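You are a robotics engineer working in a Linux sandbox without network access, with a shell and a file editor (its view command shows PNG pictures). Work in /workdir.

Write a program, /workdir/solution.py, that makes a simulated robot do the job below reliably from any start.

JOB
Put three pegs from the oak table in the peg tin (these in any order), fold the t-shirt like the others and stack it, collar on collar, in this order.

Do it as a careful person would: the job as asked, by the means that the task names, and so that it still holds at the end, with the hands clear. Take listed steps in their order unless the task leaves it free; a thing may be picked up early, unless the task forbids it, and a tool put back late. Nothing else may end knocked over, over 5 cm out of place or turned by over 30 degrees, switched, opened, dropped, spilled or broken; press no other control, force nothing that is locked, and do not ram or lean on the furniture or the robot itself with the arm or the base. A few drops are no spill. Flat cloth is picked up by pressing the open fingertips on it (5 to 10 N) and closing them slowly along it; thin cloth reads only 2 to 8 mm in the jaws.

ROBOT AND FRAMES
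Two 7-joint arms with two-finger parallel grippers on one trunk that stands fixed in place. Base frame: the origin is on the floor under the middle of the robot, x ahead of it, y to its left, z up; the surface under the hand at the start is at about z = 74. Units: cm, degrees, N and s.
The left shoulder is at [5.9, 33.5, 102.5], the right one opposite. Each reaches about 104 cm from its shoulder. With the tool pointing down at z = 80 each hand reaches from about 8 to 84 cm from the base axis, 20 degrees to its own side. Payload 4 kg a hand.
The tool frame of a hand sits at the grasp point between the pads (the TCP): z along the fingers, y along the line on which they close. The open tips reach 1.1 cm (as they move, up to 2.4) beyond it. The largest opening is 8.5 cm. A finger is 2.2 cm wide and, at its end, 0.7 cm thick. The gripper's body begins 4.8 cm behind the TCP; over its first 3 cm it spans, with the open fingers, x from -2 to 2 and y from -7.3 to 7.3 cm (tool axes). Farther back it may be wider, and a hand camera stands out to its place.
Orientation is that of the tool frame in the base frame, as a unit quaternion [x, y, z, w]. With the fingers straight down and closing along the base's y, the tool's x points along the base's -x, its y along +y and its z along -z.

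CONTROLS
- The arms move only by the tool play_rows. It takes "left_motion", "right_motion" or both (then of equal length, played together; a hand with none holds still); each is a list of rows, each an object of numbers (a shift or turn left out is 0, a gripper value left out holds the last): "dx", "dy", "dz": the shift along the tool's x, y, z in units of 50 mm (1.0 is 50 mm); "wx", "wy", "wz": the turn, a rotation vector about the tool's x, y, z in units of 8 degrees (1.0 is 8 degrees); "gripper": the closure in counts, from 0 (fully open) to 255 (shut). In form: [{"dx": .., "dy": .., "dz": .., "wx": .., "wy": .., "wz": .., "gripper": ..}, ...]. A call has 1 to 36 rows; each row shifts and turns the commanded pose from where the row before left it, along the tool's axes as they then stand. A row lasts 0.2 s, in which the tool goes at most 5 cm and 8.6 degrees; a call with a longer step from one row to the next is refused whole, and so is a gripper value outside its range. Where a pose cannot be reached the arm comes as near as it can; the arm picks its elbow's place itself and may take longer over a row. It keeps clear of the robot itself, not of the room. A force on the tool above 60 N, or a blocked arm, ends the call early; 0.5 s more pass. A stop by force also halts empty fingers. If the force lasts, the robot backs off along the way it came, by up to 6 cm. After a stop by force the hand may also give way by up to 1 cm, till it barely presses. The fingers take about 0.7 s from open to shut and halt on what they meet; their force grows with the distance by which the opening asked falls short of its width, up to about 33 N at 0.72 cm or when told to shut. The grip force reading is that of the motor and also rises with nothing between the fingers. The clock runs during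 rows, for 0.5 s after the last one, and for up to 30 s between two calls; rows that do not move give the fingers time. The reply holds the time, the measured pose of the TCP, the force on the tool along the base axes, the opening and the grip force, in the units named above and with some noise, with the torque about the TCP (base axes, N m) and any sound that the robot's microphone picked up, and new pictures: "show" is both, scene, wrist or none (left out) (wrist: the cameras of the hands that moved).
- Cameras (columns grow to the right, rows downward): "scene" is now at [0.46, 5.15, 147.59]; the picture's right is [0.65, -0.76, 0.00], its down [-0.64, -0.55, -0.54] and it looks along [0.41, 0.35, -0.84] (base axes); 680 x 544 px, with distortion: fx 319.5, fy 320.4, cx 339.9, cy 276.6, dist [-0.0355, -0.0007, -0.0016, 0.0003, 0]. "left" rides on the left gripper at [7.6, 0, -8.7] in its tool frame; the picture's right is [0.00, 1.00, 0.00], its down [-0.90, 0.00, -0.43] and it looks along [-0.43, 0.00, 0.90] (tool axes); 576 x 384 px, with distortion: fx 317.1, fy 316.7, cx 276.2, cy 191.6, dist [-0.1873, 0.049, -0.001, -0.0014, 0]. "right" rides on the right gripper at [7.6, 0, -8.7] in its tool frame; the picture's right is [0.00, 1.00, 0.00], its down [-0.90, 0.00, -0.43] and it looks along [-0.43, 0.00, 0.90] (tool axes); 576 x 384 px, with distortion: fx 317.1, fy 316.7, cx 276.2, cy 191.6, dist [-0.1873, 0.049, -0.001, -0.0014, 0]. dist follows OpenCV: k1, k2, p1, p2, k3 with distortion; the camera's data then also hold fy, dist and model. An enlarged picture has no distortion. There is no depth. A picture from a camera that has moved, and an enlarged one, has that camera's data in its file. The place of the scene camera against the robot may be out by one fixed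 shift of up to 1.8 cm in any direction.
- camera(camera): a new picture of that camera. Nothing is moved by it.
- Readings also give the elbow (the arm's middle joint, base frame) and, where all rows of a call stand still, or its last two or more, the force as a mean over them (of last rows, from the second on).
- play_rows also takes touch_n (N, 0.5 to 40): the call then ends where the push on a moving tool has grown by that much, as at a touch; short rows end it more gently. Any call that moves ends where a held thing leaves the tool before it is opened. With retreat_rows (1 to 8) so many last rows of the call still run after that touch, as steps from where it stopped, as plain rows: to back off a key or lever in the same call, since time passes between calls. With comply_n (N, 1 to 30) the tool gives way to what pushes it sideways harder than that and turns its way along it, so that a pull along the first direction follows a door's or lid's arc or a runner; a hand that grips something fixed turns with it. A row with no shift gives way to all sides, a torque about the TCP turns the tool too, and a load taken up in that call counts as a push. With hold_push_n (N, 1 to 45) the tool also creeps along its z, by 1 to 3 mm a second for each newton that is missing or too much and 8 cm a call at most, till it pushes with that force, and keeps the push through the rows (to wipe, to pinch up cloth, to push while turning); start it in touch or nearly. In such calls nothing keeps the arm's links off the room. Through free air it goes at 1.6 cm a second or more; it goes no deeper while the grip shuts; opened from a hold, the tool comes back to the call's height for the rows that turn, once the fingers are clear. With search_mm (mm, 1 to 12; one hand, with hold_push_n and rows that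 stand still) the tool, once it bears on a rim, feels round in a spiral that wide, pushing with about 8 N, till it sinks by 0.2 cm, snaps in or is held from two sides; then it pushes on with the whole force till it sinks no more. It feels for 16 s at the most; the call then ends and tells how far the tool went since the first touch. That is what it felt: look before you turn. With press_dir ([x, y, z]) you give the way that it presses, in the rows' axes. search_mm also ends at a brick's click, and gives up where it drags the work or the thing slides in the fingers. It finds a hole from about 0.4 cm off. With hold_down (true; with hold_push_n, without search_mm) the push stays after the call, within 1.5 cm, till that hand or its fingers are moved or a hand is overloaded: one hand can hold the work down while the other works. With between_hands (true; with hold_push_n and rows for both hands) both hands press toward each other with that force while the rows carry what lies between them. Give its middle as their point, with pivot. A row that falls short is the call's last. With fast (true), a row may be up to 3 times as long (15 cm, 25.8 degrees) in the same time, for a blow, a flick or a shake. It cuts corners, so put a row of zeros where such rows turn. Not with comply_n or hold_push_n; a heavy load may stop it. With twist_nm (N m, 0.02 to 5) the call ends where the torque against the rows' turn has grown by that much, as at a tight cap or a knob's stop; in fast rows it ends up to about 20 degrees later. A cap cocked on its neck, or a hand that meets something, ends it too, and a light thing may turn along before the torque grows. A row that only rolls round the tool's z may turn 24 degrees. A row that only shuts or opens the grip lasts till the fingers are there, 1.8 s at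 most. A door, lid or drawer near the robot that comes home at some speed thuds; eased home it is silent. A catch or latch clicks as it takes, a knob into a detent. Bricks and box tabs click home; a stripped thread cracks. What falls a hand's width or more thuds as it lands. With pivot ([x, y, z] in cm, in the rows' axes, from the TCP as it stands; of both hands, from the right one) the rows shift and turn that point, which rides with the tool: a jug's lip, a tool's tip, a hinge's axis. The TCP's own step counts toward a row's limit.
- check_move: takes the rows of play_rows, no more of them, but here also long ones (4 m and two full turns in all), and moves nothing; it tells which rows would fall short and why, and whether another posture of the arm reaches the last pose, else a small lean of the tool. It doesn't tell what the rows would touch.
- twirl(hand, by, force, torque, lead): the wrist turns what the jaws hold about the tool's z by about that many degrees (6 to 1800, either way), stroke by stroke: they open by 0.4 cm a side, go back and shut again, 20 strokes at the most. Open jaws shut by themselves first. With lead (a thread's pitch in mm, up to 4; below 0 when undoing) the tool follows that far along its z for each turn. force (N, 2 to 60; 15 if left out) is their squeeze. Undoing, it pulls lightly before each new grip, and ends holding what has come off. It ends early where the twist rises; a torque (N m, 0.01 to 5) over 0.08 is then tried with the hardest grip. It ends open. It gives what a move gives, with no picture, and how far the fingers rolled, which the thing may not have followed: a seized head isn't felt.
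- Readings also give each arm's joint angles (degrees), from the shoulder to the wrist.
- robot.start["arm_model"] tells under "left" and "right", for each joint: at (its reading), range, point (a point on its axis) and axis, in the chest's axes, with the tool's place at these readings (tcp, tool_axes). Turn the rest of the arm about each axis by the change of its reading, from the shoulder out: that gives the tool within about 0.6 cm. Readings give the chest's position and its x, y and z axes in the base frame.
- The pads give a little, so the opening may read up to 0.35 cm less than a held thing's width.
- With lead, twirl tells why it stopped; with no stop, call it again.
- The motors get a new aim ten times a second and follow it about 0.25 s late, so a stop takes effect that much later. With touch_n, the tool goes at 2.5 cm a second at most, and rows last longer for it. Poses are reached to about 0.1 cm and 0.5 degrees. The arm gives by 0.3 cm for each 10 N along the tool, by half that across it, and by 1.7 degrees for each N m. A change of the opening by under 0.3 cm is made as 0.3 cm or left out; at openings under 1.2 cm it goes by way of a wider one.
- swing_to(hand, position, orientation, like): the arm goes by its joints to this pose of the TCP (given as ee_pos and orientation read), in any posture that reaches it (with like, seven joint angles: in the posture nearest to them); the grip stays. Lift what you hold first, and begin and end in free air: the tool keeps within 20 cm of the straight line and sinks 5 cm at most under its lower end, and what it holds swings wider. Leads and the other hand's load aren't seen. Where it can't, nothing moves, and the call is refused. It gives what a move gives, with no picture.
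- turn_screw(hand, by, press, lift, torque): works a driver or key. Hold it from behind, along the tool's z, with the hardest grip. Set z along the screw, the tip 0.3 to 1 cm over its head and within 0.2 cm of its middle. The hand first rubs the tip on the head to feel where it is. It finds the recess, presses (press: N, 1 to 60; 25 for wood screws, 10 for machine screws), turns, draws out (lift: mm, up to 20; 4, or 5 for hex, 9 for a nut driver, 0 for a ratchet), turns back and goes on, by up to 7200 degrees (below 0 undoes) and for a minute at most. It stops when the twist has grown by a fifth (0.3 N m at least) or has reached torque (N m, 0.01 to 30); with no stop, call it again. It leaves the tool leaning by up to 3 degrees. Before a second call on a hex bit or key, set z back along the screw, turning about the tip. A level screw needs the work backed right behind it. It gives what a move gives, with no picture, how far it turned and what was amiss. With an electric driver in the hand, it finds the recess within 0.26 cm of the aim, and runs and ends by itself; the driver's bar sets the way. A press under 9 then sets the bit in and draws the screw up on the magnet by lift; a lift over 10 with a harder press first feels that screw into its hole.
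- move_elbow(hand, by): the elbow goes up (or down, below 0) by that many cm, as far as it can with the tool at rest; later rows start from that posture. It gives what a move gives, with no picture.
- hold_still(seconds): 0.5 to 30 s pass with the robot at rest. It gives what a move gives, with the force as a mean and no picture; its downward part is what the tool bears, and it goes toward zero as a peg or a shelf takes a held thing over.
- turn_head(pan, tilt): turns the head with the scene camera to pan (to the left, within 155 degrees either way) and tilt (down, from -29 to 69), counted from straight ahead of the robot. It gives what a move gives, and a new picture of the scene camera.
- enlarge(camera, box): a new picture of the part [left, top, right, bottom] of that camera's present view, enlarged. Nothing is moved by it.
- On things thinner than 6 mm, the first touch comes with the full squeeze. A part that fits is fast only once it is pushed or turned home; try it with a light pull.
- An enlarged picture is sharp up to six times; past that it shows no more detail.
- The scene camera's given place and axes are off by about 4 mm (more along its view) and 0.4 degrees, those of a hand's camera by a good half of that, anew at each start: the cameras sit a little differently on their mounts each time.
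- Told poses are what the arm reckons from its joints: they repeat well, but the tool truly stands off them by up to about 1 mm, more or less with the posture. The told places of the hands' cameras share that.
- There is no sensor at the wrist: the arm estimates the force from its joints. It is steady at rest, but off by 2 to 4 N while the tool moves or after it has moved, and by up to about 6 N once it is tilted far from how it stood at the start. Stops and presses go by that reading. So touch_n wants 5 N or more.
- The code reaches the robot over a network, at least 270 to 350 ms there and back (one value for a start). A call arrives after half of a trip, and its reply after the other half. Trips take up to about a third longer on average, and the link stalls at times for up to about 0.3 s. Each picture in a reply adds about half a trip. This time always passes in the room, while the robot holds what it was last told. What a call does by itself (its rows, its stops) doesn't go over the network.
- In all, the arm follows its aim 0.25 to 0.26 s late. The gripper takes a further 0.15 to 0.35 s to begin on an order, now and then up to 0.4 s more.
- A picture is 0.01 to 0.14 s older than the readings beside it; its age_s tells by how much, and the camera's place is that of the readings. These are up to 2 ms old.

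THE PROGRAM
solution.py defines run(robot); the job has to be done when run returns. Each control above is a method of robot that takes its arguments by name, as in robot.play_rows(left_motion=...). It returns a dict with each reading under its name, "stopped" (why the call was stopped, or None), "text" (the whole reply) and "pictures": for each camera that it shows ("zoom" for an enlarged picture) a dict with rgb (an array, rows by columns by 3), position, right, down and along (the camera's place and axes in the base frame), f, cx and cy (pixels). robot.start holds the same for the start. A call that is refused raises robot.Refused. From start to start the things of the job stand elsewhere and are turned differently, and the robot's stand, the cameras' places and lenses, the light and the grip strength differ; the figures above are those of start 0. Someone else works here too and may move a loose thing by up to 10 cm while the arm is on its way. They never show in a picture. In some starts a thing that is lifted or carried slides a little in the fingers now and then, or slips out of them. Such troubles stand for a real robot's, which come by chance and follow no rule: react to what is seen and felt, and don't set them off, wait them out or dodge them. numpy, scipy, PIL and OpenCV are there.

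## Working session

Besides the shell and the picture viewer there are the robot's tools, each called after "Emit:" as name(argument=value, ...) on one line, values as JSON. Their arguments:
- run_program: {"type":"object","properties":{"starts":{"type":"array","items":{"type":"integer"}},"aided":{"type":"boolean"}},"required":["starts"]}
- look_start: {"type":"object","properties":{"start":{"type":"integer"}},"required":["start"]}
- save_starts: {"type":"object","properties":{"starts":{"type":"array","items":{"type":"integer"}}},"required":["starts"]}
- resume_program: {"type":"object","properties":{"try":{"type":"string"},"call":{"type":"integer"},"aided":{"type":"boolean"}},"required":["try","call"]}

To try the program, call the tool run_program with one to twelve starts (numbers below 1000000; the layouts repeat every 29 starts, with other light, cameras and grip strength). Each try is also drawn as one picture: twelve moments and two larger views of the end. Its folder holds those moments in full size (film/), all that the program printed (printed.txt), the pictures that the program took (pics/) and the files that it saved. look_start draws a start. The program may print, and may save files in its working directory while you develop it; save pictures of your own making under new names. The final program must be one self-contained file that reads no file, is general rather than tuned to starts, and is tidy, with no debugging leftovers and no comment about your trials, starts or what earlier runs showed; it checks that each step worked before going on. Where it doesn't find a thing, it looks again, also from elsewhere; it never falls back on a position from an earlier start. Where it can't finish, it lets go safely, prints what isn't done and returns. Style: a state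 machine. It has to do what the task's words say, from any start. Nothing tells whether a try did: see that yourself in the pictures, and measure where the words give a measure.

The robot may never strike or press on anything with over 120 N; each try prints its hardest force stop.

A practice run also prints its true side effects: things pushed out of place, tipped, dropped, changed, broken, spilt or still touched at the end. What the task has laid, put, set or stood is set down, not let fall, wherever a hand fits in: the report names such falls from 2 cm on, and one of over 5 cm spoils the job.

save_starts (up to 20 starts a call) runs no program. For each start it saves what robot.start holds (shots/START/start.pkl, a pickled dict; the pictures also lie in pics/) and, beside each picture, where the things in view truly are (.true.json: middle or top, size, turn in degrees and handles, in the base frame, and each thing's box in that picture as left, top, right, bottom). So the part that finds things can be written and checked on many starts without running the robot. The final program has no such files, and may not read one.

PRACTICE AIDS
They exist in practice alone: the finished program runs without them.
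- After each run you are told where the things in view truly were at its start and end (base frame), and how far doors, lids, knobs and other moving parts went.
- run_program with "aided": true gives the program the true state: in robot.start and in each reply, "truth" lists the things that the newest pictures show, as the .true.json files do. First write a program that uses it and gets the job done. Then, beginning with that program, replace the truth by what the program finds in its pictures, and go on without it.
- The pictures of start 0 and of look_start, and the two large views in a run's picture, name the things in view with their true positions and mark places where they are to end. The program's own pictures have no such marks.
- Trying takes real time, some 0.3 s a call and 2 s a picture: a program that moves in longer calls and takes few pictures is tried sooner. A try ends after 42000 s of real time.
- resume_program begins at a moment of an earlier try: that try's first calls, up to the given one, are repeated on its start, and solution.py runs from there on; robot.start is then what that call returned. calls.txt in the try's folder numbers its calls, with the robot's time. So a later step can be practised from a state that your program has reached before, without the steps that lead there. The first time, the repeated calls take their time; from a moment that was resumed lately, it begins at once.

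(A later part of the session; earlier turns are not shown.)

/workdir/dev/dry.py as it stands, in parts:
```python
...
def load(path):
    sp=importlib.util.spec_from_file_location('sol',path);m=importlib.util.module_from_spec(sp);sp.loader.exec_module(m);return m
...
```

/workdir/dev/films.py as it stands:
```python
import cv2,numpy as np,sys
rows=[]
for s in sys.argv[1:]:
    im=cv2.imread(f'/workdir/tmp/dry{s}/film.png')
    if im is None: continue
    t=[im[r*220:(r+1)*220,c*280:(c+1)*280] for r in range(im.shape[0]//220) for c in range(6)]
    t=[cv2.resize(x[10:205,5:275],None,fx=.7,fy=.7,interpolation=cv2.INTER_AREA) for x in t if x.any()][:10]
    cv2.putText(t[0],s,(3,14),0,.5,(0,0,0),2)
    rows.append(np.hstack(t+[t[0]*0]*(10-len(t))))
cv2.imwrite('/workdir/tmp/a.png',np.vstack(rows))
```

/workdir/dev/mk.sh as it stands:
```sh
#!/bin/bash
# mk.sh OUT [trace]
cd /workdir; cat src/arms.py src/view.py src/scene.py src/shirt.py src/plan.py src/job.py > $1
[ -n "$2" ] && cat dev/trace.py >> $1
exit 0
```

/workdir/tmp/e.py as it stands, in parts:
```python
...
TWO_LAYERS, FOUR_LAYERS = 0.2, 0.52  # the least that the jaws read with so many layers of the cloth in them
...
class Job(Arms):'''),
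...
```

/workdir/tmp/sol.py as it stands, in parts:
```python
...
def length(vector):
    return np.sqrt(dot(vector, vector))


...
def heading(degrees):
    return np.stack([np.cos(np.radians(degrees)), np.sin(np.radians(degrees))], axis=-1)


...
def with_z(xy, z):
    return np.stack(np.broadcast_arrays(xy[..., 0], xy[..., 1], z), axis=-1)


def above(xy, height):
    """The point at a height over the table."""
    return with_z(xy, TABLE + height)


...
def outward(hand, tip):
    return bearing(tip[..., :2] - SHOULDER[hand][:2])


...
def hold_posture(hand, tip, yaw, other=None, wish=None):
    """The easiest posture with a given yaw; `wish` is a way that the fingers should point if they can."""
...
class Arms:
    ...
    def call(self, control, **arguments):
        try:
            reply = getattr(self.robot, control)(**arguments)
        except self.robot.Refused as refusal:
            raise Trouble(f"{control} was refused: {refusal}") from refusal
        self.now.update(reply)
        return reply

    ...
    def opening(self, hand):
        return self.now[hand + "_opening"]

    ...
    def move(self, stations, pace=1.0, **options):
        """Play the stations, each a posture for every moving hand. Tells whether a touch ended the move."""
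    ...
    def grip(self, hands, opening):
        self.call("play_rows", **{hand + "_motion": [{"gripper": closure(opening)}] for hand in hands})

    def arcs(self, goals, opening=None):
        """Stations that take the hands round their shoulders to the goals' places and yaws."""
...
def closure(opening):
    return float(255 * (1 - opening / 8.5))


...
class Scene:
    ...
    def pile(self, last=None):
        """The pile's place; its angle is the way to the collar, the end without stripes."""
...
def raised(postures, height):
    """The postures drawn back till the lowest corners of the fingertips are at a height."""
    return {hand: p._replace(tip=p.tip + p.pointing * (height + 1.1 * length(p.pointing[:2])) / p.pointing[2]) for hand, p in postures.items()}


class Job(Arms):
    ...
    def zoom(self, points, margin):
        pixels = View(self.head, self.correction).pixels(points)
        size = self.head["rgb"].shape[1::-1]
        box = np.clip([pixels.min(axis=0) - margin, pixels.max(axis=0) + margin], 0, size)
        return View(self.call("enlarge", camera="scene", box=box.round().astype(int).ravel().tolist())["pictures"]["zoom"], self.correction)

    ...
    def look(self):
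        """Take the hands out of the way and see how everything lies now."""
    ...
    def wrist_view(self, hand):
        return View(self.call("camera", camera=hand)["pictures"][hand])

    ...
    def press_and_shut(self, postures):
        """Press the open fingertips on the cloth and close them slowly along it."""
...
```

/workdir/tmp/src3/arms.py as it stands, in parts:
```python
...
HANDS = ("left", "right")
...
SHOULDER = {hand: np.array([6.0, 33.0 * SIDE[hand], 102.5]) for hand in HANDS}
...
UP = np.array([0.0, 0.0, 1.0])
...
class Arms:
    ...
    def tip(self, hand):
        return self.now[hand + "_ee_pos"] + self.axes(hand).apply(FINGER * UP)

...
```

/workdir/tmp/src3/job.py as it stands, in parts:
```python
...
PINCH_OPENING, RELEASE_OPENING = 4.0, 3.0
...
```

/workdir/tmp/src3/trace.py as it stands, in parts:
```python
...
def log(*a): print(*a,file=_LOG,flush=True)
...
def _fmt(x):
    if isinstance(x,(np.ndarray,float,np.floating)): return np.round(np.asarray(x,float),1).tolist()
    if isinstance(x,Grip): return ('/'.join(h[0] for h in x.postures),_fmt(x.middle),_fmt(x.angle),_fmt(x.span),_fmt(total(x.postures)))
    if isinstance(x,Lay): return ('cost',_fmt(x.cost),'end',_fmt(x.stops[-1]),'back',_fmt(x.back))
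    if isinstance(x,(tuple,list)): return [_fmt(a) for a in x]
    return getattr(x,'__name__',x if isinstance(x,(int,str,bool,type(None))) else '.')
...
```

```bash
cd /workdir; grep -v '^#' tmp/dry7/log.txt | cut -c1-200 | tail -40; echo; tail -32 tmp/dry7/log.txt | cut -c1-260
```

```text
== unfold
   TRUE [[32.0, -6.8, 74.1], [61.0, -0.1, 74.4], [65.5, 35.9, 76.2], [28.9, 30.8, 74.1]] [42.5, 23.8, 74.6] 0 77.3
   hem -> [[27.9, 10.9], 12.0, 18.1, -1.0] [[0.1, 0.6, -0.4], None]
   face_up -> True [[0.1, 0.6, -0.4], None]
   collar -> None [[0.1, 0.6, -0.4], [0.8, 35.9]]
== lay_by_hem
   face_up -> True [[0.1, 0.6, -0.4], [0.8, 35.9]]
== pinch ('l/r', [29.8, 11.9], 102.1, 33.5, 1.4)
== lay ('cost', 4.1, 'end', [[29.5, 11.5], 102.1, 1.0], 'back', 12.1)
   tin [[29.5, -28.6], 85.3] pile [[52.4, -21.1], 1.9]
== unfold
   TRUE [[31.1, -6.9, 74.1], [65.1, 0.2, 74.1], [65.3, 37.0, 74.6], [29.0, 29.4, 74.7]] [41.6, 23.6, 74.6] 0 77.7
   hem -> [[47.8, -3.5], 102.1, 17.2, -0.7] [[0.1, 0.4, -0.4], None]
   face_up -> True [[0.1, 0.4, -0.4], None]
   collar -> None [[0.1, 0.4, -0.4], [1.0, 37.6]]
== lay_by_hem
   face_up -> True [[0.1, 0.4, -0.4], [1.0, 37.6]]
== pinch ('l/r', [47.4, -1.4], -168.1, 30.4, 0.4)
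== lay ('cost', 3.2, 'end', [[29.5, 11.5], -258.1, 1.0], 'back', -348.1)
   tin [[29.5, -28.6], 85.4] pile [[52.4, -21.1], 2.2]
== unfold
   TRUE [[28.1, 27.9, 74.1], [32.6, -5.4, 74.1], [65.9, -2.8, 75.7], [60.2, 28.1, 74.1]] [71.0, 19.7, 74.3] 0 77.7
   hem -> [[27.5, 10.5], 9.4, 17.2, 3.1] [[0.2, 0.8, -2.6], None]
   face_up -> True [[0.2, 0.8, -2.6], None]
   collar -> [[72.8, 20.1], 9.4] [[0.2, 0.8, -2.6], [0.5, 46.3]]
== pinch ('l/r', [50.1, 5.5], 13.6, 39.3, 0.1)
== lay ('cost', 1.9, 'end', [[50.6, 3.6], 13.6, 1.0], 'back', 103.6)
   tin [[29.5, -28.6], 85.4] pile [[52.4, -21.1], 2.0]
== fold_second_side
   TRUE [[27.2, 25.1, 74.6], [27.7, 1.9, 74.6], [61.9, 16.9, 74.1], [61.7, 27.1, 74.1]] [71.2, 17.5, 75.6] 0 77.8
== pinch ('l/r', [46.5, 22.3], 13.5, 39.6, 0.3)
== lay ('cost', 1.5, 'end', [[46.3, 22.7], 13.5, 1.0], 'back', -76.5)
== fold_onto_pile
   TRUE [[30.6, 14.5, 75.6], [27.6, 2.2, 74.1], [61.6, 17.0, 74.1], [62.3, 18.7, 75.1]] [70.3, 18.4, 74.3] 0 78.0
== pinch ('l/r', [48.3, 14.2], 104.8, 13.3, 0.8)
== lay ('cost', 1.8, 'end', [[42.2, -21.5], 92.1, 5.5], 'back', 2.1)
   TRUE [[63.5, -15.9, 87.4], [67.4, -27.5, 81.7], [66.9, -19.9, 90.4], [67.1, -17.5, 89.6]] [69.0, -22.1, 80.5] 0 105.1
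== check_stack
   TRUE [[56.5, -16.7, 78.2], [62.9, -29.4, 79.8], [56.8, -20.6, 78.6], [60.2, -20.2, 80.1]] [65.9, -22.6, 76.5] 0 82.6
   tin [[29.5, -28.6], 85.3] pile [[52.4, -21.1], 2.1]

#132 play_rows16 ['fast'] t=346.3 real=120 l:[20.2, 76.7, 103.9] ln16 j3=0 F[-1.3, -0.1, -0.9] o3.0 r:[20.2, -76.7, 104.0] ln16 j3=-21 F[-0.5, -0.6, 0.5] o3.0 
#133 enlarge
   TRUE [[27.2, 25.1, 74.6], [27.7, 1.9, 74.6], [61.9, 16.9, 74.1], [61.7, 27.1, 74.1]] [71.2, 17.5, 75.6] 0 77.8
== pinch ('l/r', [46.5, 22.3], 13.5, 39.6, 0.3)
#134 play_rows19 ['fast'] t=351.6 real=121 l:[65.7, 26.9, 89.0] ln16 j3=-19 F[-0.0, 0.4, -0.7] o4.0 r:[27.2, 17.6, 89.0] ln24 j3=-51 F[-0.0, 0.6, 0.4] o4.0 
#135 play_rows5 [] t=353.6 real=121 l:[65.7, 26.9, 75.2] ln0 j3=-17 F[-0.0, -0.1, 0.2] o4.0 r:[27.4, 17.7, 75.3] ln7 j3=-40 F[1.5, -0.4, -1.1] o4.0 
#136 play_rows2 [] t=355.0 real=121 l:[65.7, 26.9, 74.0] ln0 j3=-17 F[-0.0, 0.5, 13.2] o4.0 r:[27.2, 17.6, 74.1] ln7 j3=-39 F[-0.3, -0.1, 13.5] o4.0 
#137 play_rows4 [] t=357.3 real=123 l:[65.7, 26.9, 74.0] ln0 j3=-17 F[1.5, 0.6, 2.2] o0.81 r:[27.2, 17.6, 74.1] ln7 j3=-39 F[0.3, 0.4, 2.5] o0.42 
== lay ('cost', 1.5, 'end', [[46.3, 22.7], 13.5, 1.0], 'back', -76.5)
#138 play_rows20 [] t=362.3 real=128 l:[65.4, 29.0, 83.5] ln24 j3=-38 F[0.5, 0.5, -1.3] o3.0 r:[27.5, 18.7, 83.4] ln16 j3=-41 F[-0.3, -0.9, -0.7] o3.0 
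== fold_onto_pile
#139 play_rows3 ['fast'] t=363.9 real=128 l:[65.4, 29.0, 89.0] ln16 j3=-23 F[-0.5, -0.1, 0.2] o3.0 r:[27.5, 18.7, 89.0] ln24 j3=-50 F[0.7, -0.0, -0.2] o3.0 
#140 play_rows19 ['fast'] t=368.7 real=128 l:[20.2, 76.8, 104.0] ln16 j3=-5 F[-1.1, -0.3, 0.3] o3.0 r:[20.3, -76.8, 104.0] ln16 j3=-21 F[-0.2, -0.8, 0.7] o3.0 
#141 enlarge
   TRUE [[30.6, 14.5, 75.6], [27.6, 2.2, 74.1], [61.6, 17.0, 74.1], [62.3, 18.7, 75.1]] [70.3, 18.4, 74.3] 0 78.0
== pinch ('l/r', [48.3, 14.2], 104.8, 13.3, 0.8)
#142 play_rows17 ['fast'] t=373.6 real=128 l:[46.6, 20.6, 89.0] ln16 j3=-26 F[-1.5, -0.6, -0.1] o4.0 r:[50.0, 7.8, 88.9] ln16 j3=-31 F[-0.0, -0.7, 0.7] o4.0 
#143 play_rows3 [] t=375.2 real=128 l:[46.6, 20.9, 76.3] ln7 j3=-17 F[-0.6, 0.6, -0.0] o4.0 r:[50.1, 7.5, 76.3] ln7 j3=-26 F[0.4, -1.1, -0.1] o4.0 
#144 play_rows4 [] t=377.0 real=129 l:[46.6, 20.7, 74.1] ln7 j3=-15 F[-1.0, -1.7, 22.8] o4.0 r:[50.0, 7.8, 74.1] ln7 j3=-25 F[-0.7, 0.3, 23.6] o4.0 
#145 play_rows1 [] t=378.2 real=129 l:[46.6, 20.7, 74.6] ln7 j3=-16 F[-0.5, 0.3, 7.5] o4.0 r:[50.1, 7.7, 74.6] ln7 j3=-25 F[1.1, -0.1, 6.6] o4.0 
#146 play_rows4 [] t=380.5 real=131 l:[46.6, 20.7, 74.6] ln7 j3=-16 F[0.2, -0.9, 1.0] o0.84 r:[50.1, 7.7, 74.6] ln7 j3=-25 F[0.2, 0.4, 0.3] o0.9 
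== lay ('cost', 1.8, 'end', [[42.2, -21.5], 92.1, 5.5], 'back', 2.1)
#147 play_rows17 [] t=384.9 real=136 l:[67.4, -13.8, 103.0] ln46 j3=-42 F[0.1, -5.9, -0.3] o0.84 r:[67.9, -27.3, 102.9] ln24 j3=-35 F[-0.8, 6.3, -0.5] o0.9 
#148 enlarge
   TRUE [[63.5, -15.9, 87.4], [67.4, -27.5, 81.7], [66.9, -19.9, 90.4], [67.1, -17.5, 89.6]] [69.0, -22.1, 80.5] 0 105.1
#149 play_rows15 [] t=389.4 real=142 l:[41.8, -13.6, 87.8] ln16 j3=-22 F[-1.3, 1.0, -0.3] o3.0 r:[42.2, -28.7, 88.0] ln8 j3=-33 F[-0.1, 1.7, -0.4] o3.0 
== check_stack
#150 play_rows3 ['fast'] t=391.0 real=142 l:[41.8, -13.6, 89.0] ln39 j3=-42 F[0.7, -1.4, -0.4] o3.0 r:[42.2, -28.7, 89.0] ln8 j3=-33 F[0.5, -0.8, 0.3] o3.0 
#151 play_rows18 ['fast'] t=395.6 real=142 l:[20.1, 76.7, 104.0] ln16 j3=-15 F[-1.1, -0.3, 0.4] o3.0 r:[20.2, -76.7, 104.0] ln16 j3=-12 F[-0.2, -0.1, 0.8] o3.0 
#152 enlarge
   TRUE [[56.5, -16.7, 78.2], [62.9, -29.4, 79.8], [56.8, -20.6, 78.6], [60.2, -20.2, 80.1]] [65.9, -22.6, 76.5] 0 82.6
   tin [[29.5, -28.6], 85.3] pile [[52.4, -21.1], 2.1]
```

```bash
cd /workdir; grep -v '^#' tmp/dry19/log.txt | cut -c1-200 | tail -30; python3 dev/films.py 7 19; sed -n 150,260p dev/fake.py
```

```text
     ['left hand out of reach row 6 q=[-173.  -53.  -91.   85.  -65.   80.  108.] p=[54. 63. 98.]']
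   TRUE [[35.6, 40.0, 74.1], [28.5, 6.6, 74.4], [62.1, -9.4, 74.5], [71.4, 33.6, 77.0]] [63.1, 17.4, 74.1] 0 77.8
   hem -> [[32.1, 23.1], 348.1, 17.1, -0.6] [[0.1, 0.7, -0.6], None]
   face_up -> True [[0.1, 0.7, -0.6], None]
   collar -> None [[0.1, 0.7, -0.6], [1.1, 40.9]]
== lay_by_hem
   face_up -> True [[0.1, 0.7, -0.6], [1.1, 40.9]]
== pinch ('l/r', [34.1, 22.9], 77.9, 29.9, 0.1)
== lay ('cost', 2.4, 'end', [[33.0, 8.0], 77.9, 1.0], 'back', -12.1)
   tin [[33.1, -25.3], 83.8] pile [[56.5, -36.7], -8.6]
== unfold
   TRUE [[35.3, 24.4, 74.1], [28.4, -8.4, 74.1], [61.8, -24.3, 74.4], [71.0, 17.1, 76.4]] [74.5, -1.0, 75.4] 0 78.2
   hem -> [[32.0, 8.2], 343.7, 17.3, 3.7] [[0.2, 0.5, -1.0], None]
   face_up -> True [[0.2, 0.5, -1.0], None]
   collar -> [[74.5, -10.8], 336.1] [[0.2, 0.5, -1.0], [0.7, 46.6]]
== pinch ('r/l', [55.2, 8.4], -25.3, 40.1, 0.4)
== lay ('cost', 2.9, 'end', [[56.1, 10.2], -25.3, 1.0], 'back', -115.3)
   tin [[33.1, -25.3], 83.8] pile [[56.5, -36.7], -8.6]
== fold_second_side
   TRUE [[30.6, 17.6, 74.7], [28.5, -5.2, 74.5], [61.9, -22.0, 74.1], [58.8, -3.0, 76.2]] [74.6, 0.4, 76.9] 0 77.1
== pinch ('r/l', [47.7, -6.7], -25.3, 37.2, 0.0)
== lay ('cost', 1.4, 'end', [[47.5, -7.1], -25.3, 1.0], 'back', 64.7)
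== fold_onto_pile
   TRUE [[29.9, 17.2, 74.1], [32.4, 3.7, 74.1], [68.2, -11.3, 74.1], [59.2, -3.0, 75.6]] [75.0, 0.7, 76.0] 0 76.9
== pinch ('l/r', [52.1, -0.1], 64.6, 14.5, 1.0)
== lay ('cost', 2.4, 'end', [[46.4, -35.2], 81.5, 5.5], 'back', -8.5)
   TRUE [[69.5, -27.6, 78.1], [67.5, -54.4, 85.7], [69.4, -51.2, 84.9], [72.0, -35.4, 91.8]] [78.5, -29.5, 84.5] 0 105.1
== check_stack
   TRUE [[69.2, -27.5, 77.6], [61.3, -51.7, 74.1], [62.1, -51.0, 74.1], [58.5, -35.2, 80.8]] [69.2, -27.1, 80.5] 0 83.1
   tin [[33.1, -25.3], 83.8] pile [[56.5, -36.7], -8.5]
            i,j=[s.held[h]['i'] for h in HANDS];c=s.c;over=np.linalg.norm(c.X[i,None,:3]-c.X[j,:3],axis=2)-np.linalg.norm(c.uv[i,None]-c.uv[j],axis=2)
            f=max(0,over.max()+.5)*2.5;u=s.arm['right'].p-s.arm['left'].p;u/=np.linalg.norm(u);s.F['left']+=u*f;s.F['right']-=u*f
            if f>14: s.note(f'overstretch {f:.0f}')
    def clash(s):
        A,B=[s.arm[h].balls(s.w[h]) for h in HANDS];gap=(np.linalg.norm(A[:,None,:3]-B[:,:3],axis=2)-A[:,3:]-B[:,3]).min()
        for b in np.vstack([A[18:],B[18:]]):
            if b[2]<86 and b[3]>1.5:
                for j,(c,sz,a) in enumerate(s.boxes[:3]):
                    l=np.abs((b[:3]-c-[0,0,74])@rotv([0,0,a]))-sz
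                    if np.linalg.norm(np.maximum(l,0))<b[3]: s.note(f'body hits box{j}')
        return gap
    def play_rows(s,left_motion=None,right_motion=None,show=None,touch_n=None,fast=False,hold_push_n=None,press_dir=None):
        M={h:m for h,m in zip(HANDS,(left_motion,right_motion)) if m};n=len(next(iter(M.values())));k=3 if fast else 1
        if n>36 or any(len(m)!=n for m in M.values()): raise s.Refused('rows')
        D={h:np.array([[r.get(x,0) for x in('dx','dy','dz','wx','wy','wz')] for r in m])*[5,5,5,8,8,8] for h,m in M.items()}
        for d in D.values():
            if np.linalg.norm(d[:,:3],axis=1).max()>5*k or np.linalg.norm(d[:,3:],axis=1).max()>8.6*k: raise s.Refused(f'step too long {np.linalg.norm(d[:,:3],axis=1).max()} {np.linalg.norm(d[:,3:],axis=1).max()}')
        s.tick(.2);cmd={h:(s.arm[h].p.copy(),s.arm[h].R.copy()) for h in M};s.forces();F0={h:s.F[h].copy() for h in M};stop=None;text=''
        for i in range(n):
            m=2 if not touch_n else max(2,int(np.ceil(max(np.linalg.norm(d[i,:3]) for d in D.values())/.25)))
            for h in M:
                if 'gripper' in M[h][i]:
                    if not 0<=M[h][i]['gripper']<=255: raise s.Refused('gripper')
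                    s.aim[h]=8.5*(1-M[h][i]['gripper']/255)
            if all(not d[i].any() for d in D.values()) and any('gripper' in M[h][i] for h in M): m=7
            for j in range(1,m+1):
                for h in M:
                    p,R=cmd[h];a=s.arm[h]
                    if hold_push_n: p[2]-=np.clip((hold_push_n/33-s.contact(h))*.6,-.16,.16)
                    a.q,e=a.ik(p+R@D[h][i,:3]*j/m,R@rotv(np.radians(D[h][i,3:])*j/m),a.q);a.upd()
                    if e>.5: text=f'{h} hand out of reach row {i} q={a.q.round()} p={a.p.round()}'
                if s.clash()<1: text='hand out of reach: would meet the other arm'
                s.tick(.1);s.forces()
                if touch_n and any(np.linalg.norm(s.F[h]-F0[h])>touch_n for h in M): stop='touch'
                if any(np.linalg.norm(s.F[h])>60 for h in M): stop='force';s.note('FORCE STOP')
                if stop: break
            if text: s.note(text)
            if stop or text: break
            cmd={h:(p+R@D[h][i,:3],R@rotv(np.radians(D[h][i,3:]))) for h,(p,R) in cmd.items()}
        s.tick(.8);s.forces()
        return s.reply(stop,text,{'both':['scene',*M],'scene':['scene'],'wrist':list(M)}.get(show,()))
    def swing_to(s,hand,position,orientation,like=None):
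        a=s.arm[hand];q,e=a.ik(np.array(position),Rot.from_quat(orientation).as_matrix(),np.array(like,float))
        if e>.3: raise s.Refused('swing')
        a.q=q;a.upd();s.sm[hand]=(a.p.copy(),a.R.copy());s.tick(1.5);s.t+=6;return s.reply()
    def turn_head(s,pan,tilt): s.head=[pan,tilt];s.tick(1.5);return s.reply(cams=['scene'])
    def hold_still(s,seconds): s.tick(seconds+.4);return s.reply()
    def camera(s,camera): s.tick(.5);return s.reply(cams=[camera])
    def enlarge(s,camera,box): s.tick(.5);r=s.reply();r['pictures']={'zoom':s.picture(camera,box)};return r
def sheet(ims,cols):
    ims=list(ims)+[ims[0]*0]*(-len(ims)%cols);return np.vstack([np.hstack(ims[i:i+cols]) for i in range(0,len(ims),cols)])
```

```bash
cd /workdir; export OMP_NUM_THREADS=1 OPENBLAS_NUM_THREADS=1; cp dev/trace.py dev/trace0.py; cat > dev/lab4.py <<'EOF'

# ---- lab: pinch variants
MOST_PINCHES=10
_VARIANTS=[(4,7,4,0),(6,7,6,0),(4,16,4,0),(6,16,6,0),(4,7,4,1),(8,10,8,0)]
_V=[None]
def _short(w): return max(np.interp(w,[0,4,5,6,7,8.5],[0,.15,.3,.5,.77,1.3])-.15,0)
_basic=Job.press_and_shut
def _press(self,postures):
    v=_V[0] or ((4,7,4,1) if self.misses>=2 else None)
    if v is None: return _basic(self,postures)
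    w,F,n,hold=v;free={h:self.now[h+'_contact_force'][2] for h in postures}
    if hold:
        self.move([raised(postures,-.3)],.2,touch_n=6)
        rows=[{}]*3+[{'gripper':closure(x),'dx':.002*(-1)**i} for i,x in enumerate(np.linspace(w,0,n+1)[1:])]+[{'dx':.002},{'dx':-.002}]
        self.call('play_rows',hold_push_n=F,**{h+'_motion':rows for h in postures})
    else:
        self.move([raised(postures,.15-_short(w)-(F-7)/33)],.15)
        for _ in range(2):
            lacks={h:F-(self.now[h+'_contact_force'][2]-free[h]) for h in postures}
            if all(-4<x<3 for x in lacks.values()): break
            self.call('play_rows',**{h+'_motion':[{'dz':x/33/5}] for h,x in lacks.items()})
        at=lambda i:w*np.clip(1-i/n,0,1)
        rows=[{'gripper':closure(at(i)),'dx':.002*(-1)**i,'dz':-float(_short(at(i-2.5))-_short(at(i-1.5)))/5} for i in range(1,n+1)]
        self.call('play_rows',**{h+'_motion':rows for h in postures})
    log('   PINCH',v,[self.opening(h) for h in postures])
Job.press_and_shut=_press
_pinch=Job.pinch
def _lab_pinch(self,grip,thickness,least=TWO_LAYERS,tries=1):
    global PINCH_OPENING
    if least!=FOUR_LAYERS: return _pinch(self,grip,thickness,least,tries)
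    log('== lab',_fmt(grip))
    if not hasattr(self,'scores'):
        self.scores={};k=int(self.robot.start['right_ee_pos'][0]*100)
        k={'7':0,'19':3,'13':1,'17':4,'20':2,'16':5}.get(_LAB.get(round(self.robot.start['right_ee_pos'][0],2)),k)
        self.move(self.arcs({h:p._replace(tip=p.tip+15*UP) for h,p in grip.postures.items()},4.),1.5)
        for i,back in enumerate((18,12.5,7)):
            v=_V[0]=_VARIANTS[(k+i)%6]
            P={h:p._replace(tip=p.tip+with_z(back*heading(grip.angle+90),0.),opening=float(v[0])) for h,p in grip.postures.items()}
            try:
                self.move([raised(P,5),raised(P,thickness)])
                self.press_and_shut({h:p._replace(opening=None) for h,p in P.items()})
                self.scores[v]=sum(min(self.opening(h),.7) for h in P)
                if i==1: self.zoom(np.array([self.tip(h) for h in HANDS]),60)
                self.call('play_rows',**{h+'_motion':[{'gripper':closure(v[0]*s),'dx':.002*d} for s,d in((.33,1),(.66,-1),(1,1),(1,-1),(1,1))]+[{'dz':-.4},{'dz':-.5}] for h in P})
            except Trouble as e: log('!! lab',e)
        raise _Again()
    order=sorted(self.scores,key=lambda v:-self.scores[v]);order=(order+[v for v in _VARIANTS[::-1] if v not in order])
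    if self.scores[order[0]]<1: order=order[3:]+order[:1]
    self.pinches+=1;weak=grip.postures
    self.move(self.arcs({h:p._replace(tip=p.tip+15*UP) for h,p in weak.items()},4.),1.5)
    for i,v in enumerate([order[0]]+order[:3]):
        _V[0]=v;P={h:p._replace(opening=float(v[0])) for h,p in weak.items()}
        if i: self.call('play_rows',**{h+'_motion':[{'gripper':closure(v[0]*s),'dx':.002*d} for s,d in((.33,1),(.66,-1),(1,1),(1,-1),(1,1))] for h in P})
        self.move([raised(P,6)]*(i==0)+[raised(P,thickness)])
        self.press_and_shut(weak)
        weak={h:p for h,p in weak.items() if self.opening(h)<least}
        if not weak: break
    _V[0]=None;self.holding,self.last_lay=tuple(grip.postures),None
class _Again(Exception): pass
Job.pinch=_lab_pinch
_onto=Job.fold_onto_pile
def fold_onto_pile(self):
    try: return _onto(self)
    except _Again: return _onto(self)
Job.fold_onto_pile=fold_onto_pile
_check=Job.check_stack
def check_stack(self):
    _check(self)
    self.look()
    h=min(HANDS,key=lambda h:length(self.pile.centre-SHOULDER[h][:2]));yaw=outward(h,self.pile.centre)
    for d,z in((9,30),(-6,22)):
        with suppress(Trouble):
            self.move(self.arcs({h:hold_posture(h,above(self.pile.centre-d*heading(yaw),z),yaw)},8.5),1.5);self.wrist_view(h)
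Job.check_stack=check_stack
_run=Job.run
def _timed(self):
    global MOST_PINCHES
    _run(self)
Job.run=_timed
EOF
python3 - <<'EOF'
import pickle
d={}
for s in (7,19,13,17,20,16):
    d[round(pickle.load(open(f'/workdir/shots/{s}/start.pkl','rb'))['right_ee_pos'][0],2)]=str(s)
print(d)
open('/workdir/dev/lab4.py','a').write(f'_LAB={d}\n')
EOF
cat dev/lg.sh; for s in 7 19 13 17 20 16; do grep -c '== pinch' runs/009_start$s/log.txt; tail -3 runs/009_start$s/log.txt | grep -o 'real=[0-9]*' | tail -1;  grep -o 'real=[0-9]*' runs/009_start$s/log.txt | tail -1; done
```

```text
{45.31: '7', 43.95: '19', 43.89: '13', 43.14: '17', 51.45: '20', 42.52: '16'}
#!/bin/bash
# lg.sh LOG: the log without the moves
grep -v "^#" $1 | grep -v "^== move_peg\|visible_pegs\|^   tin\|^== unfold\|survey\|^== calib\|face_up\|^== recover\|^!! lay\|^!! pinch" | sed 's/\[\[/[/g; s/\]\]/]/g; s/, /,/g; s/^== lay_by_\([a-z]*\).*/BY \1/; s/== //; s/'"'"'//g' | cut -c1-150 | tr -s ' ' | tr '\n' ' ' | sed 's/ TRUE/\nTRUE/g' | uniq | head -${2:-14} | cut -c1-330; echo
9
real=6601
8
real=6028
8
real=5806
9
real=6469
real=6469
9
real=6705
real=6705
9
real=6674
real=6674
```

```bash
cd /workdir; export OMP_NUM_THREADS=1 OPENBLAS_NUM_THREADS=1; python3 - <<'EOF'
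import pickle,re
S=(8,12,14,15,21,25)
d={round(pickle.load(open(f'/workdir/shots/{s}/start.pkl','rb'))['right_ee_pos'][0],2):i for i,s in enumerate(S)}
print(d)
t=open('/workdir/dev/lab4.py').read()
t=re.sub(r"_LAB=.*\n",f"_LAB={d}\n",t)
t=t.replace("""self.scores={};k=int(self.robot.start['right_ee_pos'][0]*100)
        k={'7':0,'19':3,'13':1,'17':4,'20':2,'16':5}.get(_LAB.get(round(self.robot.start['right_ee_pos'][0],2)),k)""","self.scores={};k=_LAB[min(_LAB,key=lambda x:abs(x-self.robot.start['right_ee_pos'][0]))]")
t=t.replace("""_run=Job.run
def _timed(self):
    global MOST_PINCHES
    _run(self)
Job.run=_timed
""","")
open('/workdir/dev/lab4.py','w').write(t)
EOF
dev/mk.sh tmp/sol.py 1; cat dev/lab4.py >> tmp/sol.py; time python3 dev/dry.py 8 12 14 15 21 25 2>&1 | tail -30 | cut -c1-330
```

```text
{40.07: 0, 44.0: 1, 44.76: 2, 50.53: 3, 42.05: 4, 48.41: 5}
Not done: the t-shirt is not folded neatly on the pile.
8 t 414 active 102 real 163 shift [ 0.5 -0.2 -0.1] pegs 3 x -63.4..-28.4 y -36.5..12.1 z -4.3..0.1 neck [-55.9   7.6  -2.5] []
unfold: a hand fell short
Not done: the t-shirt is not folded neatly on the pile.
12 t 388 active 112 real 185 shift [-0.4 -0.4 -0.3] pegs 3 x -65.6..-26.3 y -18.8..29.8 z -4.0..0.2 neck [-57.7   3.8  -1.7] [(214.8, 'left hand out of reach row 31 q=[-173.  -85.  -90.   70.  -88.  115.   63.] p=[58. 43. 78.]'), (375.7, 'overstretch 14'), (375.8, 'overstretch 15'), (375.9, 'overstretch 16'), (376.0, 'overstretc
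Not done: the t-shirt is not folded neatly on the pile.
14 t 450 active 112 real 198 shift [ 0.6 -1.2 -1.1] pegs 3 x -65.2..-34.0 y -25.2..18.9 z -4.0..0.1 neck [-45.3   3.6  -3.5] [(222.1, 'left hand out of reach row 8 q=[-173.  -47.  -92.   91.  -59.   76.   96.] p=[ 48.  65. 100.]'), (280.8, 'hand out of reach: would meet the other arm'), (380.8, 'left hand out of reach row 8 q=[-
Not done: the t-shirt is not folded neatly on the pile.
15 t 408 active 109 real 192 shift [-0.3  1.1 -0.8] pegs 3 x -61.5..-10.4 y -43.7..-19.8 z -4.0..0.9 neck [-17.1 -32.5  -0.7] [(332.0, 'cloth on tin')]
Not done: the t-shirt is not folded neatly on the pile.
21 t 401 active 109 real 190 shift [-0.2 -0.5  0.8] pegs 3 x -60.9..-15.7 y -10.2..34.5 z -4.0..-0.8 neck [-48.3  17.3  -3.7] []
25 t 446 active 112 real 197 shift [-0.2  0.5 -0. ] pegs 3 x -13.5..12.5 y -12.5..11.4 z -2.7..4.7 neck [8.6 6.9 3.3] []
real	9m34.445s
user	18m31.393s
sys	0m6.113s
```

```bash
cd /workdir; grep -A45 '== lab' tmp/dry25/log.txt | cut -c1-210 | head -60
```

```text
== lab ('l/r', [49.8, 14.0], 126.6, 15.0, 1.0)
#144 play_rows17 ['fast'] t=364.0 real=157 l:[45.3, 20.0, 89.0] ln32 j3=-31 F[1.2, 0.3, 0.6] o4.0 r:[54.3, 8.0, 89.1] ln16 j3=-30 F[-0.8, 1.2, -0.8] o4.0 
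#145 play_rows6 [] t=366.2 real=157 l:[30.8, 9.5, 76.3] ln7 j3=-0 F[1.2, 0.5, 0.6] o8.0 r:[40.0, -3.0, 76.3] ln7 j3=-26 F[-0.0, -0.8, 0.1] o8.0 
#146 play_rows5 [] t=368.2 real=157 l:[31.0, 9.2, 73.2] ln7 j3=-1 F[0.5, -0.9, 21.7] o8.0 r:[39.8, -2.7, 73.2] ln7 j3=-24 F[0.4, 0.7, 20.6] o8.0 
#147 play_rows1 [] t=369.4 real=157 l:[30.9, 9.2, 73.5] ln7 j3=-1 F[0.7, -0.6, 11.7] o8.0 r:[39.8, -2.7, 73.5] ln7 j3=-24 F[-0.8, 1.0, 11.6] o8.0 
#148 play_rows8 [] t=372.0 real=161 l:[30.9, 9.3, 74.5] ln7 j3=-1 F[1.2, -3.0, 0.2] o0.9 r:[39.9, -2.8, 74.5] ln7 j3=-25 F[-1.4, 0.4, -1.1] o0.9 
   PINCH (8, 10, 8, 0) [0.9, 0.9]
#149 play_rows7 [] t=374.4 real=163 l:[30.5, 9.8, 79.0] ln7 j3=1 F[0.1, 0.1, 0.2] o8.0 r:[40.2, -3.3, 79.0] ln7 j3=-27 F[0.0, -1.1, -0.6] o8.0 
#150 play_rows3 [] t=376.0 real=163 l:[35.2, 12.8, 76.3] ln7 j3=-2 F[0.6, 0.4, 0.5] o4.0 r:[44.5, 0.3, 76.3] ln7 j3=-26 F[-0.9, 0.0, -0.4] o4.0 
#151 play_rows3 [] t=377.6 real=163 l:[35.3, 12.6, 74.3] ln7 j3=-3 F[0.6, 0.4, 16.7] o4.0 r:[44.3, 0.5, 74.3] ln7 j3=-25 F[0.2, -1.7, 16.6] o4.0 
#152 play_rows1 [] t=378.8 real=163 l:[35.3, 12.6, 74.6] ln7 j3=-3 F[0.3, 1.0, 7.8] o4.0 r:[44.3, 0.5, 74.6] ln7 j3=-25 F[0.1, -0.8, 7.9] o4.0 
#153 play_rows4 [] t=380.6 real=165 l:[35.3, 12.6, 74.6] ln7 j3=-3 F[1.3, -1.9, 0.4] o0.87 r:[44.3, 0.5, 74.6] ln7 j3=-25 F[-1.0, 1.4, 0.9] o0.9 
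   PINCH (4, 7, 4, 0) [0.87, 0.9]
#154 enlarge
   TRUE [[31.1, 7.1, 74.1], [34.1, -3.3, 74.1], [59.0, 15.2, 74.1], [58.1, 27.0, 74.1]] [67.9, 15.3, 77.9] 0 78.4
#155 play_rows7 [] t=383.5 real=168 l:[35.0, 13.1, 79.0] ln7 j3=-2 F[0.2, 0.1, -0.7] o4.0 r:[44.6, 0.0, 79.1] ln7 j3=-27 F[-0.1, 0.4, 0.0] o4.0 
#156 play_rows3 [] t=385.1 real=168 l:[39.6, 16.1, 76.3] ln7 j3=-4 F[-0.2, 0.2, -0.2] o6.0 r:[48.9, 3.6, 76.3] ln7 j3=-26 F[-0.2, 0.3, 0.9] o6.0 
#157 play_rows4 [] t=386.9 real=168 l:[39.8, 15.8, 73.9] ln7 j3=-4 F[-0.3, 1.8, 13.0] o6.0 r:[48.7, 3.8, 73.9] ln7 j3=-25 F[-0.9, 0.4, 19.5] o6.0 
#158 play_rows1 [] t=388.1 real=168 l:[39.7, 15.9, 74.1] ln7 j3=-4 F[-0.9, 0.4, 6.9] o6.0 r:[48.7, 3.8, 74.3] ln7 j3=-25 F[0.3, -1.1, 7.0] o6.0 
#159 play_rows6 [] t=390.3 real=172 l:[39.7, 15.9, 74.5] ln7 j3=-4 F[1.1, -2.4, 0.3] o0.9 r:[48.7, 3.7, 74.6] ln7 j3=-25 F[-0.6, 0.6, 0.8] o0.9 
   PINCH (6, 7, 6, 0) [0.9, 0.9]
#160 play_rows7 [] t=392.7 real=174 l:[39.4, 16.3, 78.9] ln7 j3=-3 F[-0.4, 0.7, -0.8] o6.0 r:[49.1, 3.3, 79.1] ln7 j3=-26 F[-0.6, 0.1, 1.7] o6.0 
== fold_onto_pile
#161 play_rows3 ['fast'] t=394.3 real=174 l:[39.4, 16.3, 89.0] ln32 j3=-33 F[-0.0, -0.6, 0.6] o6.0 r:[49.0, 3.3, 89.0] ln16 j3=-31 F[0.1, 0.1, 0.0] o6.0 
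#162 play_rows16 ['fast'] t=398.5 real=174 l:[20.2, 76.7, 104.0] ln16 j3=-3 F[0.1, -0.5, -0.3] o6.0 r:[20.2, -76.7, 104.1] ln16 j3=-13 F[-0.3, 0.5, 0.6] o6.0 
#163 enlarge
   TRUE [[31.2, 7.2, 74.1], [34.0, -3.4, 74.1], [58.1, 14.7, 74.1], [57.2, 24.6, 74.6]] [66.5, 14.5, 77.8] 0 78.4
== lab ('l/r', [47.9, 12.0], 125.8, 15.1, 1.0)
#164 play_rows17 ['fast'] t=403.4 real=175 l:[43.5, 18.2, 89.0] ln32 j3=-34 F[0.0, -1.5, -0.6] o4.0 r:[52.3, 5.9, 89.0] ln16 j3=-30 F[1.5, 0.9, 0.2] o4.0 
#165 play_rows5 [] t=405.4 real=175 l:[43.4, 18.4, 76.3] ln7 j3=-7 F[0.4, -0.8, 0.2] o8.0 r:[52.5, 5.7, 76.3] ln7 j3=-25 F[0.0, -1.1, -0.6] o8.0 
#166 play_rows5 [] t=407.4 real=175 l:[43.6, 18.1, 73.2] ln7 j3=-6 F[1.5, -0.9, 21.8] o8.0 r:[52.3, 6.0, 73.2] ln7 j3=-24 F[-0.3, 0.0, 22.2] o8.0 
#167 play_rows1 [] t=408.6 real=175 l:[43.6, 18.1, 73.6] ln7 j3=-6 F[-0.4, 0.4, 10.7] o8.0 r:[52.3, 6.0, 73.6] ln7 j3=-25 F[-0.8, -1.4, 9.9] o8.0 
#168 play_rows8 [] t=411.2 real=179 l:[43.5, 18.2, 74.5] ln7 j3=-6 F[2.0, -3.1, 0.7] o0.9 r:[52.4, 5.9, 74.6] ln7 j3=-25 F[-0.5, 1.9, 0.2] o0.9 
   PINCH (8, 10, 8, 0) [0.9, 0.9]
== lay ('cost', 2.9, 'end', [[54.2, -35.1], 71.6, 5.5], 'back', -18.4)
#169 play_rows23 [] t=416.8 real=189 l:[80.7, -35.9, 102.9] ln75 j3=-4 F[-1.4, -5.6, 0.8] o0.9 r:[75.9, -50.4, 103.0] ln39 j3=-30 F[1.8, 7.3, 0.4] o0.9 
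#170 enlarge
   TRUE [[82.5, -32.2, 86.1], [75.1, -48.9, 81.5], [77.4, -41.6, 92.9], [78.7, -34.2, 90.1]] [79.1, -52.7, 89.1] 0 106.0
#171 play_rows16 [] t=421.5 real=196 l:[55.2, -26.2, 88.1] ln32 j3=-19 F[-0.4, 0.4, 0.8] o3.0 r:[50.7, -42.7, 87.9] ln16 j3=-23 F[0.8, 0.3, 0.6] o3.0 
== check_stack
#172 play_rows2 ['fast'] t=422.9 real=196 l:[55.2, -26.2, 89.0] ln39 j3=-42 F[-0.3, -0.5, -0.8] o3.0 r:[50.7, -42.7, 89.0] ln16 j3=-23 F[-0.8, 0.2, 0.6] o3.0 
#173 play_rows20 ['fast'] t=427.9 real=196 l:[20.2, 76.8, 104.0] ln16 j3=-31 F[0.7, 0.2, -0.0] o3.0 r:[20.2, -76.7, 104.0] ln16 j3=-13 F[0.9, -0.9, 0.5] o3.0 
#174 swing_to  t=435.4 real=196 l:[20.2, 76.8, 104.0] ln16 j3=-0 F[0.3, 0.3, -1.2] o3.0 r:[20.2, -76.7, 104.0] ln16 j3=-13 F[-0.9, 0.0, 0.3] o3.0 
#175 enlarge
   TRUE [[71.3, -26.4, 76.9], [72.0, -48.3, 78.2], [64.1, -37.7, 79.0], [69.6, -27.7, 77.5]] [67.4, -48.4, 81.4] 0 82.8
   tin [[36.6, -33.3], 102.7] pile [[63.9, -38.3], -18.4]
#176 enlarge
   TRUE [[71.3, -26.4, 76.9], [72.0, -48.3, 78.2], [64.1, -37.7, 79.0], [69.6, -27.7, 77.5]] [67.4, -48.4, 81.4] 0 82.8
#177 play_rows8 ['fast'] t=439.0 real=197 r:[54.9, -37.5, 104.0] ln16 j3=-41 F[-0.9, -0.3, -0.2] o8.5 
#178 camera
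#179 play_rows4 ['fast'] t=441.3 real=197 r:[69.8, -38.9, 96.0] ln16 j3=-34 F[-0.2, -0.8, -0.0] o8.5 
#180 camera
#181 play_rows1 ['fast'] t=443.0 real=197 r:[69.8, -38.8, 96.0] ln16 j3=-34 F[0.7, -0.4, -1.5] o8.5 
#182 play_rows12 ['fast'] t=446.4 real=197 r:[20.2, -76.7, 104.0] ln16 j3=-19 F[-0.1, 0.3, 0.8] o8.5 
```

```bash
cd /workdir; grep -h "out of reach\|fell short\|refused" runs/00[89]*/log.txt | cut -c1-250 | head; cp tmp/sol.py solution.py; cat dev/load.py | head -40
```

```text
     ['right hand out of reach, approached as far as the arm can: row 2 (row 2: joint 4 at its end (1 is at the shoulder); short by 0.0 cm and 0.0 degrees)']
import sys,glob,json,pickle,cv2,numpy as np,os
def pic(f):
    c=json.load(open(f[:-4]+'.json'));c['rgb']=cv2.imread(f)[...,::-1].copy();return c
def build(*names):
    g={}
    exec(''.join(open(f'/workdir/src/{n}.py').read() for n in names),g);return g
def sheet(ims,cols):
    H=max(i.shape[0] for i in ims);W=max(i.shape[1] for i in ims);ims=[np.pad(i,((0,H-i.shape[0]),(0,W-i.shape[1]),(0,0))) for i in ims]
    ims=ims+[ims[0]*0]*(-len(ims)%cols);return np.vstack([np.hstack(ims[i:i+cols]) for i in range(0,len(ims),cols)])
def label(im,t): im=np.ascontiguousarray(im);cv2.putText(im,str(t),(3,13),0,.45,(0,255,255),1);return im
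```

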